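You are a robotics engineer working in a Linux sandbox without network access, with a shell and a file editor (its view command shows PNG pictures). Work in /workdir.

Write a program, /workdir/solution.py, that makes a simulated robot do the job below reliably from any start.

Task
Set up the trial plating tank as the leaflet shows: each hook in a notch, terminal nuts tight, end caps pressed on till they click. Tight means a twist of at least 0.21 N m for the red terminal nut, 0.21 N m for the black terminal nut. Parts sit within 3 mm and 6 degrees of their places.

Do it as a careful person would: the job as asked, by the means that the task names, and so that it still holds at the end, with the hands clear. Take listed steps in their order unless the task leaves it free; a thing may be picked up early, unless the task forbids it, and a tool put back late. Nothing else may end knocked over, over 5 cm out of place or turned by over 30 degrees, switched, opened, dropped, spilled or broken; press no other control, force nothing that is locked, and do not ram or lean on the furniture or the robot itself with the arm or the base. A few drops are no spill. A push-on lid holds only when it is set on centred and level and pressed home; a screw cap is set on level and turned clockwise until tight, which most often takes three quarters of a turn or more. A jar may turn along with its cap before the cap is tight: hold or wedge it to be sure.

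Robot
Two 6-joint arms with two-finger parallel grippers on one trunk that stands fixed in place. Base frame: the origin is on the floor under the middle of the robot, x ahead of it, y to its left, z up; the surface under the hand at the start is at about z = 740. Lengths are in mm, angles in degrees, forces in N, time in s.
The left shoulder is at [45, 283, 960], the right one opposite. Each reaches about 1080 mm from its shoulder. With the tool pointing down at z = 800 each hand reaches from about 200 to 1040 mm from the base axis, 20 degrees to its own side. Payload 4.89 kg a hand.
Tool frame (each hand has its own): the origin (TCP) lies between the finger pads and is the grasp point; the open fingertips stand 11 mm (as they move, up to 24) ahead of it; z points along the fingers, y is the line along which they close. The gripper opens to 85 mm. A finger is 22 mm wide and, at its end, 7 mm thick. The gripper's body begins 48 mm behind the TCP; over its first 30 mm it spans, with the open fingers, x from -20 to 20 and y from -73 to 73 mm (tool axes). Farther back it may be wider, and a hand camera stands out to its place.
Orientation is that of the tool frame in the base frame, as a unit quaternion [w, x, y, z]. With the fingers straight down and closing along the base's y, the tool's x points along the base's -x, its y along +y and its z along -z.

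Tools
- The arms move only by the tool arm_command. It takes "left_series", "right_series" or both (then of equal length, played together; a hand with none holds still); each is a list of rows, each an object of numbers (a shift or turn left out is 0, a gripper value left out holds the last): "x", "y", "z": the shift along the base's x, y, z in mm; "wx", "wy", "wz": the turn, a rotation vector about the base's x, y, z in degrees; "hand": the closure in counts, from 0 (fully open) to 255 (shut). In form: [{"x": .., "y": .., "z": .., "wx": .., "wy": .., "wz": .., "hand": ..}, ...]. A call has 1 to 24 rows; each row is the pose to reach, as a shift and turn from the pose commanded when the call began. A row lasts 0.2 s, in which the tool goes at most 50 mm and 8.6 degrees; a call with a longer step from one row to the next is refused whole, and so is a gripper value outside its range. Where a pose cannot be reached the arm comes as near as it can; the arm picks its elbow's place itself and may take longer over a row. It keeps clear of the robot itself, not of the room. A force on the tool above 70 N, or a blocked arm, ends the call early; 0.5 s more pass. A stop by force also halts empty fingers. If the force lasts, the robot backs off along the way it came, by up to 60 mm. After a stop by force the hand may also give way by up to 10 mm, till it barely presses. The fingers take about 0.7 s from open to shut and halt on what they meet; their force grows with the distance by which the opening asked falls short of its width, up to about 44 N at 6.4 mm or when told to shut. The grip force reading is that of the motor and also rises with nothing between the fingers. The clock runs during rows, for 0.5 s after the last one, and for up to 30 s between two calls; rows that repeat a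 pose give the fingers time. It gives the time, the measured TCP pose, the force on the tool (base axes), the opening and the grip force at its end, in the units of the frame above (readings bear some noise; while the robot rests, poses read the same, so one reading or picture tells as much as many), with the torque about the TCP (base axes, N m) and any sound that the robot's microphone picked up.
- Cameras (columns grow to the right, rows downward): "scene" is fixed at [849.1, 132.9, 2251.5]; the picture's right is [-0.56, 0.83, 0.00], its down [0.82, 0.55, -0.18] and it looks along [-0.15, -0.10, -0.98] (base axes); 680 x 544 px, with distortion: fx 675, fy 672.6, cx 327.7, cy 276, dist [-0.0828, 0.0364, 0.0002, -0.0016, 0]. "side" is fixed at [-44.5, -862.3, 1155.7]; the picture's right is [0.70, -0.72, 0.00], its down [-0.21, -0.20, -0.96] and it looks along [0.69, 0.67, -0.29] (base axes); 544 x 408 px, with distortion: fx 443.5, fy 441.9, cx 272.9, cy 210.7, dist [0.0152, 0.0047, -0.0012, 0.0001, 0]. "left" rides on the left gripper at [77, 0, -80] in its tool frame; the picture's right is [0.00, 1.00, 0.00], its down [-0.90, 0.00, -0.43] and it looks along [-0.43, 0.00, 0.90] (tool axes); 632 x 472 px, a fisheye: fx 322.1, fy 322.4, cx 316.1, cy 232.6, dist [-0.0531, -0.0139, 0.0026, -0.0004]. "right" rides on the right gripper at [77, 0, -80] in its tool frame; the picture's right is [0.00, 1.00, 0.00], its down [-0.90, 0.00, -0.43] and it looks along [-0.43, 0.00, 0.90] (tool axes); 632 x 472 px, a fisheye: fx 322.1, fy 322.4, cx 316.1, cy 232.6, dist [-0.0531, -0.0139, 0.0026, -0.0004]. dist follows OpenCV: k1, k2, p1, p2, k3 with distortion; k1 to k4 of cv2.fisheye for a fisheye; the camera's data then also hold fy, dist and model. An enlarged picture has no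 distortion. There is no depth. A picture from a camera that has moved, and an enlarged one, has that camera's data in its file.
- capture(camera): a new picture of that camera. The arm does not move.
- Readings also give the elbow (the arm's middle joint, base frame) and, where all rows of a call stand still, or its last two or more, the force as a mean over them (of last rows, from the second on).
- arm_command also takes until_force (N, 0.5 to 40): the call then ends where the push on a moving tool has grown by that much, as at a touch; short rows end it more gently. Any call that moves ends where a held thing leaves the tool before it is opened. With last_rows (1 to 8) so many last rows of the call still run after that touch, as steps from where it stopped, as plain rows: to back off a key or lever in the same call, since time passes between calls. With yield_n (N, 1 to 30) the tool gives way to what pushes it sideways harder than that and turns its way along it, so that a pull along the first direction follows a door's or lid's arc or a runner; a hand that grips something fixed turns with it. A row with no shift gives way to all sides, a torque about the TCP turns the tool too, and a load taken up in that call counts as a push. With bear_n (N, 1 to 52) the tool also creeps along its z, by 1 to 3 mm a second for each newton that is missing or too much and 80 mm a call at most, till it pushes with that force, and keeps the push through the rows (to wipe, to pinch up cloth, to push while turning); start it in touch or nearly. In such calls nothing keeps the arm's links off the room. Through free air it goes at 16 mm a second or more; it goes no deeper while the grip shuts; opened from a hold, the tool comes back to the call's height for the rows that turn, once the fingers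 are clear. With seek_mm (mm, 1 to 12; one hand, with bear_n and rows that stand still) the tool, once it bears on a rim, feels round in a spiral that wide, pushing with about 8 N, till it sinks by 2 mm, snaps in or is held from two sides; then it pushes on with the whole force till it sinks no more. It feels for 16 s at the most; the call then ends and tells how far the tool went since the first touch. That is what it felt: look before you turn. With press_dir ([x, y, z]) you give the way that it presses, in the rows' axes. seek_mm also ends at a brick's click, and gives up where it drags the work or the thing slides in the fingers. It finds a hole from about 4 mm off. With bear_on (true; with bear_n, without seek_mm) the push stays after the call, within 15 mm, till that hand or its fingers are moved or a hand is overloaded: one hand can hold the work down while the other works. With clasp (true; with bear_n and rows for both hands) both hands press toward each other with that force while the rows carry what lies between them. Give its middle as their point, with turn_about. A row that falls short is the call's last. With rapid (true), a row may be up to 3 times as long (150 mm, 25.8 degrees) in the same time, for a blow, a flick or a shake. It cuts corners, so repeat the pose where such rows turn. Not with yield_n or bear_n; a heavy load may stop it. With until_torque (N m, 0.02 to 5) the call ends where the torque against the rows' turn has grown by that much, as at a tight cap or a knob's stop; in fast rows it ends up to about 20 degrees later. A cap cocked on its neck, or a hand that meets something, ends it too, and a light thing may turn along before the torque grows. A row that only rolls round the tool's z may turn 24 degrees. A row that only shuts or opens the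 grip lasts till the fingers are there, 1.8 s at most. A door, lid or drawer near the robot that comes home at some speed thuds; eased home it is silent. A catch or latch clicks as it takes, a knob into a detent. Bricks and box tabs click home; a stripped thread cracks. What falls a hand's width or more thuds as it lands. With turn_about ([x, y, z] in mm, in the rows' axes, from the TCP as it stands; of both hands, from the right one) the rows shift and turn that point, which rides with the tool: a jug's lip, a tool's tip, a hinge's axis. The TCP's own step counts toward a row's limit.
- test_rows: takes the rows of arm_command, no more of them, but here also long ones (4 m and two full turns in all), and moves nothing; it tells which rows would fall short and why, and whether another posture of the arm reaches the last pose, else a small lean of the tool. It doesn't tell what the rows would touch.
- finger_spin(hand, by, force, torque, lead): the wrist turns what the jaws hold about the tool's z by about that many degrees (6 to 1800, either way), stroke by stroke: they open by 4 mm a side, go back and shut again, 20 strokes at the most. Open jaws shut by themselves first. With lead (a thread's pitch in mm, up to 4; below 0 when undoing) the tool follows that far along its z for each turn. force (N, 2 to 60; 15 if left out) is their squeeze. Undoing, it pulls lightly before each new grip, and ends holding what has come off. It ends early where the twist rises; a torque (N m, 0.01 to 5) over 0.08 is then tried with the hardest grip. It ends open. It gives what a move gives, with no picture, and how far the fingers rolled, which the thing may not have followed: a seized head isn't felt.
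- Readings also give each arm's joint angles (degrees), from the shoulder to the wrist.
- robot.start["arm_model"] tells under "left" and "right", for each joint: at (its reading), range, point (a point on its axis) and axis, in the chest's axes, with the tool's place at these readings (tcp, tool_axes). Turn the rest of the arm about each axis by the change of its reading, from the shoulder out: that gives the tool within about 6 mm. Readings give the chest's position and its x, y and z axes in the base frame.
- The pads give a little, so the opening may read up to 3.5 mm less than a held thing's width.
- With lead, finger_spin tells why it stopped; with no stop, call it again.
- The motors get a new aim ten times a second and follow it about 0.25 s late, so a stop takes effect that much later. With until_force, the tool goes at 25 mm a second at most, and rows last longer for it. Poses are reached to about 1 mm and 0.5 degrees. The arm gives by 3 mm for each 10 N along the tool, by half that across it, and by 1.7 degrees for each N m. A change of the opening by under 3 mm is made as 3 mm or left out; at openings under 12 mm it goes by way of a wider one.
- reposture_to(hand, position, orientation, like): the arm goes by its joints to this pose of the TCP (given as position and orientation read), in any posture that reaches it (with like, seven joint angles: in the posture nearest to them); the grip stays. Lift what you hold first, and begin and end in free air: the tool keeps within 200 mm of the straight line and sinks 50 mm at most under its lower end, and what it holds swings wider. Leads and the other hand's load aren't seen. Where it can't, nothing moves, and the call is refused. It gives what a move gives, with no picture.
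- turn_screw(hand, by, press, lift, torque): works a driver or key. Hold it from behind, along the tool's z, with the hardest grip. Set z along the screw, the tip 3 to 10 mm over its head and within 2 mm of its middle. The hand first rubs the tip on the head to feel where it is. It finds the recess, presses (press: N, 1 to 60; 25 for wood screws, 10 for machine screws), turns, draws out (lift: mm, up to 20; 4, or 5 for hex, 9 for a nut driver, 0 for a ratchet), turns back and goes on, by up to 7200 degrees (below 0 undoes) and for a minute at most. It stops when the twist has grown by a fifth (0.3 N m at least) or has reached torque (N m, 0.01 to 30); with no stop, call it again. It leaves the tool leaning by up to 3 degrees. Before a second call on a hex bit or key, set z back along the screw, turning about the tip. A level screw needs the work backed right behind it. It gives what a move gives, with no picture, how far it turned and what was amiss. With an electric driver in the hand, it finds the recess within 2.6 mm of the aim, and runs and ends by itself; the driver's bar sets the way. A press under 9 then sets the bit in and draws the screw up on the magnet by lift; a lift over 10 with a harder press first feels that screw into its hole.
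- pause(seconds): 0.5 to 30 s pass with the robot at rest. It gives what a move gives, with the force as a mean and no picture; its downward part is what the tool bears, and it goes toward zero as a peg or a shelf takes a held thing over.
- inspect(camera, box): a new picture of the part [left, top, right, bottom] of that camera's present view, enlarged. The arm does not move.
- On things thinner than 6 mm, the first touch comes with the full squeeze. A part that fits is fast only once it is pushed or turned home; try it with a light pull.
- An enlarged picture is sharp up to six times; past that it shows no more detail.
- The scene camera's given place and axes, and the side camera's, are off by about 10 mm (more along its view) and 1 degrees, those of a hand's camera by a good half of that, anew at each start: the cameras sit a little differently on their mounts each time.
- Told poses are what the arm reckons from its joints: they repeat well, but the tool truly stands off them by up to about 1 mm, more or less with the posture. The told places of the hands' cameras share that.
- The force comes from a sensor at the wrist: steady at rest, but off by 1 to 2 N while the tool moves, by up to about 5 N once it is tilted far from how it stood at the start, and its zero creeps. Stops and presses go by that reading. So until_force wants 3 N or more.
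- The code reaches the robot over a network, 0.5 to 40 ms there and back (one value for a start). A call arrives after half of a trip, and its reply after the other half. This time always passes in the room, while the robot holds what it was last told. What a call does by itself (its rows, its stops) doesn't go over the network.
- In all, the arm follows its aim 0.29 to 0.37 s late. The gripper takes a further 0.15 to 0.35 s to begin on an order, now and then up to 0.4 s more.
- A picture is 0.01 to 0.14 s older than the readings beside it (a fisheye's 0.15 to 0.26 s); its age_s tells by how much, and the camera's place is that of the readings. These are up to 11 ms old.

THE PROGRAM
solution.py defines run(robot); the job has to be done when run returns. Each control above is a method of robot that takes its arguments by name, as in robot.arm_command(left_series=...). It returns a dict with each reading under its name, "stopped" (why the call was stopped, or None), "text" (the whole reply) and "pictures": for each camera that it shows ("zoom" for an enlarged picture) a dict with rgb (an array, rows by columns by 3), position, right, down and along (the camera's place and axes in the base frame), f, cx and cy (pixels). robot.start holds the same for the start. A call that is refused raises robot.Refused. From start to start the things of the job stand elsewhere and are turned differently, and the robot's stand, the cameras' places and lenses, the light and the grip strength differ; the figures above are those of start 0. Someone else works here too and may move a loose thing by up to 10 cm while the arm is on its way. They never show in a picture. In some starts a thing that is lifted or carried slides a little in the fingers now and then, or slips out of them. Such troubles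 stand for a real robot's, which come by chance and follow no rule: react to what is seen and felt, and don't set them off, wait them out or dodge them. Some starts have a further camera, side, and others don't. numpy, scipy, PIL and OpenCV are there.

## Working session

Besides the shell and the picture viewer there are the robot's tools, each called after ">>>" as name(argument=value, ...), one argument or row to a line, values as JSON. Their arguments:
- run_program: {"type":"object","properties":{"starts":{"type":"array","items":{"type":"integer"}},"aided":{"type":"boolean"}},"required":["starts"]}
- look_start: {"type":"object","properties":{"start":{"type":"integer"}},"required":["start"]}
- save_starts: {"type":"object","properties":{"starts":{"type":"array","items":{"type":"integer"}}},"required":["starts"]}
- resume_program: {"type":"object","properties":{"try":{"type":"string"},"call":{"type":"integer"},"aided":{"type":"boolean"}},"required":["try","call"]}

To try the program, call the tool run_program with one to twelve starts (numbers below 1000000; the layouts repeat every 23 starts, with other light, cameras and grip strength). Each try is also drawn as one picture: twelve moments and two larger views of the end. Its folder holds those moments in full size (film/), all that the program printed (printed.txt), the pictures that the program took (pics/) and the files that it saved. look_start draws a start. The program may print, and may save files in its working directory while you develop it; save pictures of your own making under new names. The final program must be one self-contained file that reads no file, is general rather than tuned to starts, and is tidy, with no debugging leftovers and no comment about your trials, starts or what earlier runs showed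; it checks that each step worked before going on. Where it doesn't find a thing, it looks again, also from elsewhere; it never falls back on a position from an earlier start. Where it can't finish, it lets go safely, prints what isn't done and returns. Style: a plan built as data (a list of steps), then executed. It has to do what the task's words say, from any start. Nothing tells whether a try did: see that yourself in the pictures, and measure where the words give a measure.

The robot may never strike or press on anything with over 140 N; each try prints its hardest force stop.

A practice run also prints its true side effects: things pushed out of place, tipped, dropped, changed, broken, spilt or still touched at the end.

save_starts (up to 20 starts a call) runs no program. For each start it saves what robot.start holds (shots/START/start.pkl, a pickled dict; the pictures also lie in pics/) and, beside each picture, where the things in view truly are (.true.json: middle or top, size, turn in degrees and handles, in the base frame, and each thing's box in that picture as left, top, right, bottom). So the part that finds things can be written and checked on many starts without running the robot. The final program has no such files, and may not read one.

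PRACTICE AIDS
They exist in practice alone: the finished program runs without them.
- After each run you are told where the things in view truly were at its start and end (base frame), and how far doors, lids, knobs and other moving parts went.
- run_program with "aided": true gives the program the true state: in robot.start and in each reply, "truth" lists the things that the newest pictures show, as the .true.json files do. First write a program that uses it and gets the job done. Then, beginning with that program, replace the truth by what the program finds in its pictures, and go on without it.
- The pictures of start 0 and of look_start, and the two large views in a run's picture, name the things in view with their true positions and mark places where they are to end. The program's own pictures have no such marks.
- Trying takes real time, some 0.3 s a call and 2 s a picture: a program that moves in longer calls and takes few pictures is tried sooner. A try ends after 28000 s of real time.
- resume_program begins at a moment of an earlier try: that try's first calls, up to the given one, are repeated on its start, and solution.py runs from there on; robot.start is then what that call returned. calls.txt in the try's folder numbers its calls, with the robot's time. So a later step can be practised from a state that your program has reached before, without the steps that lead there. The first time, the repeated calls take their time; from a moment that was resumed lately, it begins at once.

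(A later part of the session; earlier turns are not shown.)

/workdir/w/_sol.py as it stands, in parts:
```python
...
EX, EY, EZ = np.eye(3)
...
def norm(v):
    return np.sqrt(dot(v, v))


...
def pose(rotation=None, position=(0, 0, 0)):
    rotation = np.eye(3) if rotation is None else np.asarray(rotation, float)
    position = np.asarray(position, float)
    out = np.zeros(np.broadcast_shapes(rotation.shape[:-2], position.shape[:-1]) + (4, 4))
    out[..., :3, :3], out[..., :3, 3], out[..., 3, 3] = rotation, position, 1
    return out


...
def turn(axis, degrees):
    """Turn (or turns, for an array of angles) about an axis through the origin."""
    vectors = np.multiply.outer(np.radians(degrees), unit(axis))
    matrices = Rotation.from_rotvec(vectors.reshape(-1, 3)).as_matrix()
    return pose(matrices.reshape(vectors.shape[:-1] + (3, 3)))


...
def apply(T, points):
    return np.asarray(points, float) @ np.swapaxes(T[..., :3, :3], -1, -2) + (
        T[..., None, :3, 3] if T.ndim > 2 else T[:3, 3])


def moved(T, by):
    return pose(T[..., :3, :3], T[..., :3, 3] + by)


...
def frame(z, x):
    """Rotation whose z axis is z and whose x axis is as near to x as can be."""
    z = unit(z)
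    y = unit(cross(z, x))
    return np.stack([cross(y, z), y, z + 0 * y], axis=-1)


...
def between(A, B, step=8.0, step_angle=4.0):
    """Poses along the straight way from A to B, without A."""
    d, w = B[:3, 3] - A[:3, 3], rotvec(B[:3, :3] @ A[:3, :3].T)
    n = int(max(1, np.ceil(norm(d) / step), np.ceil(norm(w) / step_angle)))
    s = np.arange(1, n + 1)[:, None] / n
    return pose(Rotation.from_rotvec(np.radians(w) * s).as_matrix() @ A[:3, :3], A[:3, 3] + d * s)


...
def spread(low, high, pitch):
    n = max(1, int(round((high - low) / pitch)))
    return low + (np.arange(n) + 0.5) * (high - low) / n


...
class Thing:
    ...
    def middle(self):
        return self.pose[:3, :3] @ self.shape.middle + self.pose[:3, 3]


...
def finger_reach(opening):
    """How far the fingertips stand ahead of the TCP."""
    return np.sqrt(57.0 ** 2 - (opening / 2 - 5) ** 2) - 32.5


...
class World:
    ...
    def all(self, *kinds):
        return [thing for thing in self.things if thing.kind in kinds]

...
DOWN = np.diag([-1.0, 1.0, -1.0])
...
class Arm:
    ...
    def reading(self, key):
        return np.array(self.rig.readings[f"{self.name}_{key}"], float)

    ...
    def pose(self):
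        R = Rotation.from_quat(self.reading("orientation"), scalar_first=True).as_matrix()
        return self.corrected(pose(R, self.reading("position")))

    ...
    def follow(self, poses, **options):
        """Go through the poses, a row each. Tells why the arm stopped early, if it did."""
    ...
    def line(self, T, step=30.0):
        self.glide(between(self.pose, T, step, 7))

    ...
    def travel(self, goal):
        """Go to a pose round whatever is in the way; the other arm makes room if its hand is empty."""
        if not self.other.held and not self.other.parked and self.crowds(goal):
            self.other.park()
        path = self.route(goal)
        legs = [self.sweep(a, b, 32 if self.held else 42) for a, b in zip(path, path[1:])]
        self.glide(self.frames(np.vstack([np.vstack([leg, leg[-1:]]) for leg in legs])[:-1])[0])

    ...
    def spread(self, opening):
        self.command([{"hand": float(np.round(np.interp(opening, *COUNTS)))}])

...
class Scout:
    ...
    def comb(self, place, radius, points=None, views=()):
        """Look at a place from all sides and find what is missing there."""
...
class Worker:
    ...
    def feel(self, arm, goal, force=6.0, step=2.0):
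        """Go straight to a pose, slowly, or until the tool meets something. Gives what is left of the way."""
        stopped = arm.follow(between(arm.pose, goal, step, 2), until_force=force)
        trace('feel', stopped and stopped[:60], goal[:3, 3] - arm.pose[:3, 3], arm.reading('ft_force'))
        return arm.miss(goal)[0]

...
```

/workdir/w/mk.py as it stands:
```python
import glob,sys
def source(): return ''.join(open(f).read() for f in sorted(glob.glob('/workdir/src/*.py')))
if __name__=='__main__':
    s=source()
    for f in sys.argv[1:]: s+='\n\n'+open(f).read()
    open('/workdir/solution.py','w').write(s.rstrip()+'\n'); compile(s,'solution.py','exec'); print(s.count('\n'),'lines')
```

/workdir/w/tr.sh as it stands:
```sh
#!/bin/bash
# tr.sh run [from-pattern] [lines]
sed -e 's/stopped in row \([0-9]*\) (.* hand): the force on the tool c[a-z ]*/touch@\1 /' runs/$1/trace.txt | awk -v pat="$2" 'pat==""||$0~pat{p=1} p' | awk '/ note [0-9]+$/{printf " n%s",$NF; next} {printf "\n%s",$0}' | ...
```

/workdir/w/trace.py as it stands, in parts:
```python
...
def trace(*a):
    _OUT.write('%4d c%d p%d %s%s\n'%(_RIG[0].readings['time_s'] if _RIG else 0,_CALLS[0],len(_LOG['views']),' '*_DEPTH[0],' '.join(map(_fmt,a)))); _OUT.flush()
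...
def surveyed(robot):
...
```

View /workdir/w/a.png

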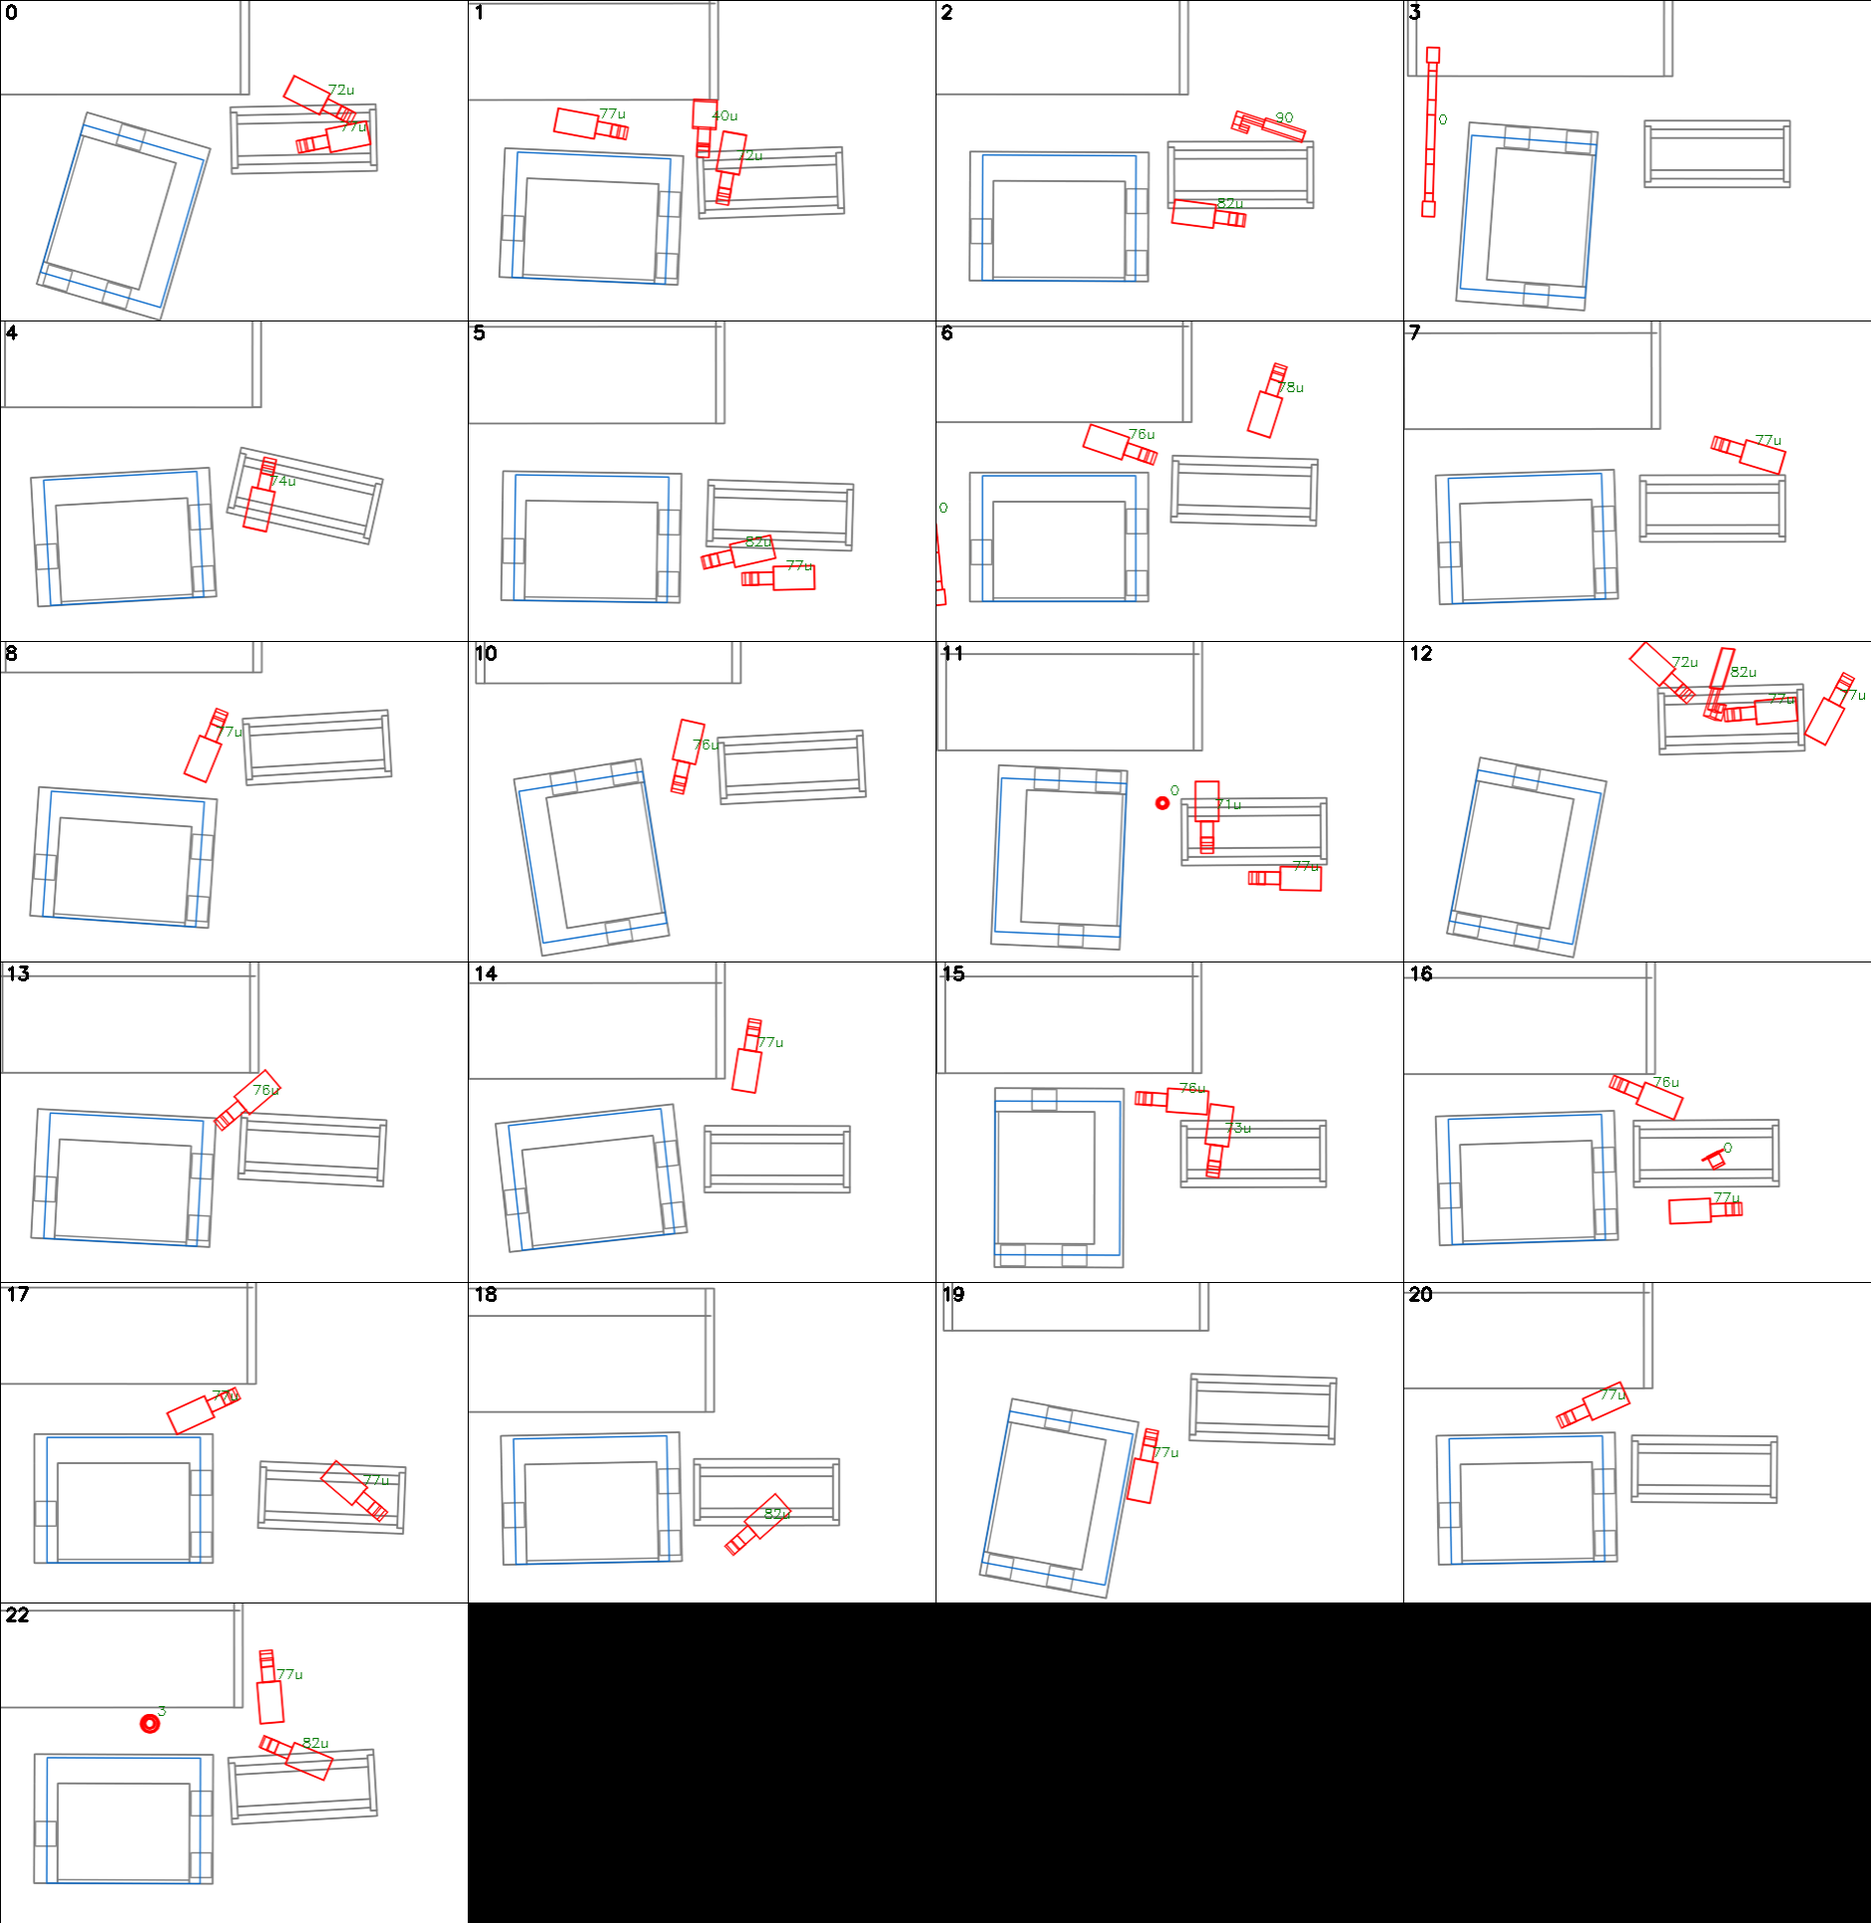

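```bash
cd /workdir && export OMP_NUM_THREADS=1 OPENBLAS_NUM_THREADS=1 && cat > w/x2.py <<'E'
def run(robot):
    rig,scout=surveyed(robot); w=Worker(rig,scout); arm=rig.arms[0]; W=rig.world
    try:
        part=min(W.all('anode'),key=lambda t:norm(t.middle[:2]-(508,-482)))
        arm.spread(0)
        for spot,tilt,d,opts in (((0,11.7,-65),0,(-20,-60,0),dict()),((0,11.7,0),0,(-60,-10,0),dict(bear_n=5)),((0,11.7,0),50,(0,-60,0),dict(bear_n=5,press_dir=[0,0,-1])),((0,11.7,-65),40,(50,0,0),dict(bear_n=3,press_dir=[0,0,-1]))):
            p=apply(part.pose,spot); z=-EZ*np.cos(np.radians(tilt))+EY*np.sin(np.radians(tilt)); R=frame(z,EY if tilt else -EX)
            tip=np.array([(x,y,finger_reach(0)) for x in (-11,11) for y in (-7,7)])@R.T; low=tip[tip[:,2]<tip[:,2].min()+0.5].mean(0)
            T=pose(R,p-low); arm.travel(moved(T,50*EZ)); arm.line(moved(T,8*EZ)); before=part.pose.copy()
            w.feel(arm,moved(T,-5*EZ),3,1)
            if not opts: arm.line(moved(arm.pose,-2*EZ))
            trace('force',arm.reading('ft_force'))
            try:
                for k in range(3):
                    st=arm.follow(between(arm.pose,moved(arm.pose,np.array(d)/3),4),**opts); trace('drag',st,arm.pose,arm.reading('ft_force'))
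            except Setback as e: trace(str(e))
            arm.line(moved(arm.pose,60*EZ))
            W.things.remove(part); scout.comb(part.middle+np.array(d)/2,90); part=W.all('anode')[-1]
            trace('MOVED',apply(part.pose,spot)-p,d,part)
    except Exception: trace(_tb.format_exc()); print(_tb.format_exc()[-400:])
E
python3 w/mk.py w/trace.py w/x2.py
```

```text
2205 lines
```

>>> run_program(
  starts=[1],
)

```text
start 1: the program ran to its end; ended at 150 s after 104 calls; force stops 0; side effects: none; picture: runs/016_start1/film.png
truly, at the start (base frame, mm): trial tank middle [621.0, -178.0, 811.0], turned -93.0 degrees; anode bar middle [661.0, 22.0, 761.0], turned 8.0 degrees; nickel anode middle [768.0, -178.0, 745.0], turned -11.0 degrees; nickel anode middle [507.0, -483.0, 745.0], turned 153.0 degrees; cathode bar middle [649.0, 105.0, 761.0], turned 8.0 degrees; brass test panel middle [467.0, -106.0, 761.0], turned -99.0 degrees; brass test panel middle [745.0, -472.0, 750.0], turned -129.0 degrees; brass test panel middle [522.0, -407.0, 752.0], turned 78.0 degrees; anode bar middle [655.0, 64.0, 761.0], turned 8.0 degrees; nickel anode middle [764.0, -362.0, 779.0], turned -93.0 degrees; nickel anode middle [699.0, -401.0, 750.0], turned -100.0 degrees; immersion heater middle [624.0, 236.0, 820.0], turned -80.0 degrees; stem thermometer middle [716.0, 343.0, 762.0], turned -50.0 degrees; air pipe middle [567.0, 226.0, 817.0], turned -80.0 degrees; red terminal nut middle [442.0, -287.0, 751.0], turned 117.0 degrees; end cap middle [397.0, -133.0, 749.0], turned -99.0 degrees
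truly, at the end (base frame, mm): trial tank middle [621.0, -178.0, 811.0], turned -93.0 degrees; anode bar middle [661.0, 22.0, 761.0], turned 8.0 degrees; nickel anode middle [768.0, -178.0, 745.0], turned -11.0 degrees; nickel anode middle [555.0, -514.0, 745.0], turned 155.0 degrees; cathode bar middle [649.0, 105.0, 761.0], turned 8.0 degrees; brass test panel middle [467.0, -106.0, 761.0], turned -99.0 degrees; brass test panel middle [745.0, -472.0, 750.0], turned -129.0 degrees; brass test panel middle [522.0, -407.0, 752.0], turned 78.0 degrees; anode bar middle [655.0, 64.0, 761.0], turned 8.0 degrees; nickel anode middle [764.0, -362.0, 779.0], turned -93.0 degrees; nickel anode middle [699.0, -401.0, 750.0], turned -100.0 degrees; immersion heater middle [624.0, 236.0, 820.0], turned -80.0 degrees; stem thermometer middle [716.0, 343.0, 762.0], turned -50.0 degrees; air pipe middle [567.0, 226.0, 817.0], turned -80.0 degrees; red terminal nut middle [442.0, -287.0, 751.0], turned 117.0 degrees; end cap middle [397.0, -133.0, 749.0], turned -99.0 degrees
```

```bash
cd /workdir && w/tr.sh 016_start1
```

```text
7 c4 feel touch@9 [0.06, -0.03, -7.18] [0.0, 0.2, 0.6]
7 c5 force [-1.9, 0.2, 5.3]
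9 c6 drag None [491.7, -522.0, 775.8] [-0.6, -0.4, -0.1]
11 c7 drag None [485.3, -542.2, 775.9] [-0.5, -0.2, 0.1]
13 c8 drag None [479.1, -561.5, 775.8] [-0.7, 0.2, 0.0]
14 c9 > comb [498.05, -512.33, 743.96] 90
37 c28  = find [<anode [507, -490, 745] z[0.44, 0.87, 0.22] s0.66>]
37 c28 MOVED [-1.18, -7.66, 1.03] [-20 -60 0] <anode [507, -490, 745] z[0.44, 0.87, 0.22] s0.66>
44 c31 feel touch@10 [0.1, 0.25, -5.75] [-0.7, -0.2, 1.2]
44 c31 force [-0.7, -0.2, 1.2]
46 c32 drag None [506.0, -456.0, 789.0] [0.5, 0.2, 2.7]
48 c33 drag None [485.4, -459.5, 782.3] [-0.1, -0.2, 0.5]
50 c34 drag None [465.4, -462.4, 773.1] [-0.4, 0.5, 0.2]
51 c35 > comb [476.81, -494.93, 745.09] 90
73 c53  = find [<anode [506, -490, 745] z[0.43, 0.88, 0.21] s0.70>]
73 c53 MOVED [-0.62, 0.14, -0.39] [-60 -10 0] <anode [506, -490, 745] z[0.43, 0.88, 0.21] s0.70>
84 c56 feel touch@11 [0.14, 0.19, -4.89] [-0.4, 3.8, -1.3]
84 c56 force [-0.4, 3.8, -1.3]
85 c57 drag None [525.7, -483.8, 788.9] [0.5, 6.0, 4.5]
87 c58 drag None [525.0, -504.1, 786.0] [-0.6, 4.4, -1.9]
88 c59 drag None [524.9, -523.4, 781.9] [0.6, 5.5, 1.1]
89 c60 > comb [506.46, -519.95, 744.76] 90
109 c78  = find [<anode [508, -514, 745] z[0.45, 0.87, 0.22] s0.68>]
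109 c78 MOVED [2.23, -24.49, 0.25] [0 -60 0] <anode [508, -514, 745] z[0.45, 0.87, 0.22] s0.68>
121 c82 feel touch@10 [0.04, 0.07, -4.88] [-0.5, 2.9, -1.0]
121 c82 force [-0.5, 2.9, -1.0]
123 c83 drag None [514.5, -541.0, 777.8] [-3.3, 2.4, 5.4]
124 c84 drag None [531.3, -540.6, 777.6] [-2.9, 3.2, 4.1]
126 c85 drag None [548.3, -541.2, 777.8] [-2.5, 2.4, 2.2]
127 c86 > comb [533.0, -514.05, 744.95] 90
149 c104  = find [<anode [556, -514, 744] z[0.4, 0.89, 0.22] s0.62>]
149 c104 MOVED [48.93, -0.78, -0.6] [50 0 0] <anode [556, -514, 744] z[0.4, 0.89, 0.22] s0.62>
```

```bash
cd /workdir && export OMP_NUM_THREADS=1 OPENBLAS_NUM_THREADS=1 && cat > w/x2.py <<'E'
def run(robot):
    rig,scout=surveyed(robot); w=Worker(rig,scout); arm=rig.arms[0]; W=rig.world
    try:
        arm.spread(0)
        for tilt,roll in ((0,0),(4,0),(15,0),(40,0),(0,15),(0,35),(25,20)):
            R=DOWN@(turn(EY,tilt)@turn(EX,roll))[:3,:3]
            tip=np.array([(x,y,finger_reach(0)) for x in (-11,11) for y in (-7,7)])@R.T; low=tip[tip[:,2]<tip[:,2].min()+0.5].mean(0)
            T=pose(R,np.array([400,-220,W.top])-low); arm.travel(moved(T,30*EZ)); arm.line(moved(T,5*EZ)); f0=arm.reading('ft_force')
            w.feel(arm,moved(T,-5*EZ),3,1); h=arm.pose[2,3]-T[2,3]; out=[]
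            for d in ((20,0,0),(-20,0,0),(0,20,0),(0,-20,0)):
                st=arm.follow(between(arm.pose,moved(arm.pose,np.array(d)),4),bear_n=10,press_dir=[0,0,-1]); out.append((arm.reading('ft_force')-f0).round(1))
            trace('MU',tilt,roll,h,*out)
            arm.line(moved(arm.pose,30*EZ))
    except Exception: trace(_tb.format_exc()); print(_tb.format_exc()[-400:])
E
python3 w/mk.py w/trace.py w/x2.py
```

```text
2199 lines
```

>>> run_program(
  starts=[1],
)

```text
start 1: the program ran to its end; ended at 38 s after 27 calls; force stops 3, the hardest at 70 N; side effects: pt tank is still touched; picture: runs/017_start1/film.png
truly, at the start (base frame, mm): trial tank middle [621.0, -178.0, 811.0], turned -93.0 degrees; anode bar middle [661.0, 22.0, 761.0], turned 8.0 degrees; nickel anode middle [768.0, -178.0, 745.0], turned -11.0 degrees; nickel anode middle [507.0, -483.0, 745.0], turned 153.0 degrees; cathode bar middle [649.0, 105.0, 761.0], turned 8.0 degrees; brass test panel middle [467.0, -106.0, 761.0], turned -99.0 degrees; brass test panel middle [745.0, -472.0, 750.0], turned -129.0 degrees; brass test panel middle [522.0, -407.0, 752.0], turned 78.0 degrees; anode bar middle [655.0, 64.0, 761.0], turned 8.0 degrees; nickel anode middle [764.0, -362.0, 779.0], turned -93.0 degrees; nickel anode middle [699.0, -401.0, 750.0], turned -100.0 degrees; immersion heater middle [624.0, 236.0, 820.0], turned -80.0 degrees; stem thermometer middle [716.0, 343.0, 762.0], turned -50.0 degrees; air pipe middle [567.0, 226.0, 817.0], turned -80.0 degrees; red terminal nut middle [442.0, -287.0, 751.0], turned 117.0 degrees; end cap middle [397.0, -133.0, 749.0], turned -99.0 degrees
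truly, at the end (base frame, mm): trial tank middle [622.0, -178.0, 811.0], turned -92.0 degrees; anode bar middle [661.0, 22.0, 761.0], turned 8.0 degrees; nickel anode middle [768.0, -178.0, 745.0], turned -11.0 degrees; nickel anode middle [507.0, -483.0, 745.0], turned 153.0 degrees; cathode bar middle [649.0, 105.0, 761.0], turned 8.0 degrees; brass test panel middle [467.0, -106.0, 761.0], turned -99.0 degrees; brass test panel middle [745.0, -472.0, 750.0], turned -129.0 degrees; brass test panel middle [522.0, -407.0, 752.0], turned 78.0 degrees; anode bar middle [655.0, 64.0, 761.0], turned 8.0 degrees; nickel anode middle [764.0, -362.0, 779.0], turned -93.0 degrees; nickel anode middle [699.0, -401.0, 750.0], turned -100.0 degrees; immersion heater middle [624.0, 236.0, 820.0], turned -80.0 degrees; stem thermometer middle [716.0, 343.0, 762.0], turned -50.0 degrees; air pipe middle [567.0, 226.0, 817.0], turned -80.0 degrees; red terminal nut middle [442.0, -287.0, 751.0], turned 117.0 degrees; end cap middle [397.0, -133.0, 749.0], turned -99.0 degrees
(self.pose, T, step, 7))
    ~~~~~~~~~~^^^^^^^^^^^^^^^^^^^^^^^^^^^^^^^^
  File "solution.py", line 714, in glide
    raise Setback(f"the {self.name} arm did not get there ({stopped})")
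<run_path>.Setback: the right arm did not get there (stopped in row 1 (right hand): the force on the tool passed its limit at 70 N (the readings are from after the stop); the commanded pose is now the measured one)
```

```bash
cd /workdir && w/tr.sh 017_start1 | grep -v feel
```

```text
8 c5 STOPPED arm_command stopped in row 3 (right hand): the force on the tool passed its limit at 70 N (the readings are from after the stop); the commanded pose is now the measured one
13 c8 MU 0 0 -0.52 [0.4, -0.6, 0.3] [5.9, -0.3, 9.6] [-0.7, -6.8, 9.2] [-0.8, 5.6, 8.1]
18 c13 STOPPED arm_command stopped in row 3 (right hand): the force on the tool passed its limit at 70 N (the readings are from after the stop); the commanded pose is now the measured one
23 c16 MU 4 0 -0.53 [-0.8, 0.9, 3.0] [5.5, -0.2, 10.2] [-0.4, -5.6, 8.2] [-0.4, 5.5, 7.6]
34 c24 MU 15 0 -0.48 [-7.7, -0.1, 12.0] [6.3, -0.6, 11.0] [-0.2, -6.7, 10.2] [-0.5, 5.2, 9.3]
37 c27 STOPPED arm_command stopped in row 1 (right hand): the force on the tool passed its limit at 70 N (the readings are from after the stop); the commanded pose is now the measured one
37 c27 Traceback (most recent call last):
File "solution.py", line 2193, in run
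T=pose(R,np.array([400,-220,W.top])-low); arm.travel(moved(T,30*EZ)); arm.line(moved(T,5*EZ)); f0=arm.reading('ft_force')
~~~~~~~~^^^^^^^^^^^^^^^
File "solution.py", line 717, in line
self.glide(between(self.pose, T, step, 7))
~~~~~~~~~~^^^^^^^^^^^^^^^^^^^^^^^^^^^^^^^^
File "solution.py", line 714, in glide
raise Setback(f"the {self.name} arm did not get there ({stopped})")
<run_path>.Setback: the right arm did not get there (stopped in row 1 (right hand): the force on the tool passed its limit at 70 N (the readings are from after the stop); the commanded pose is now the
```

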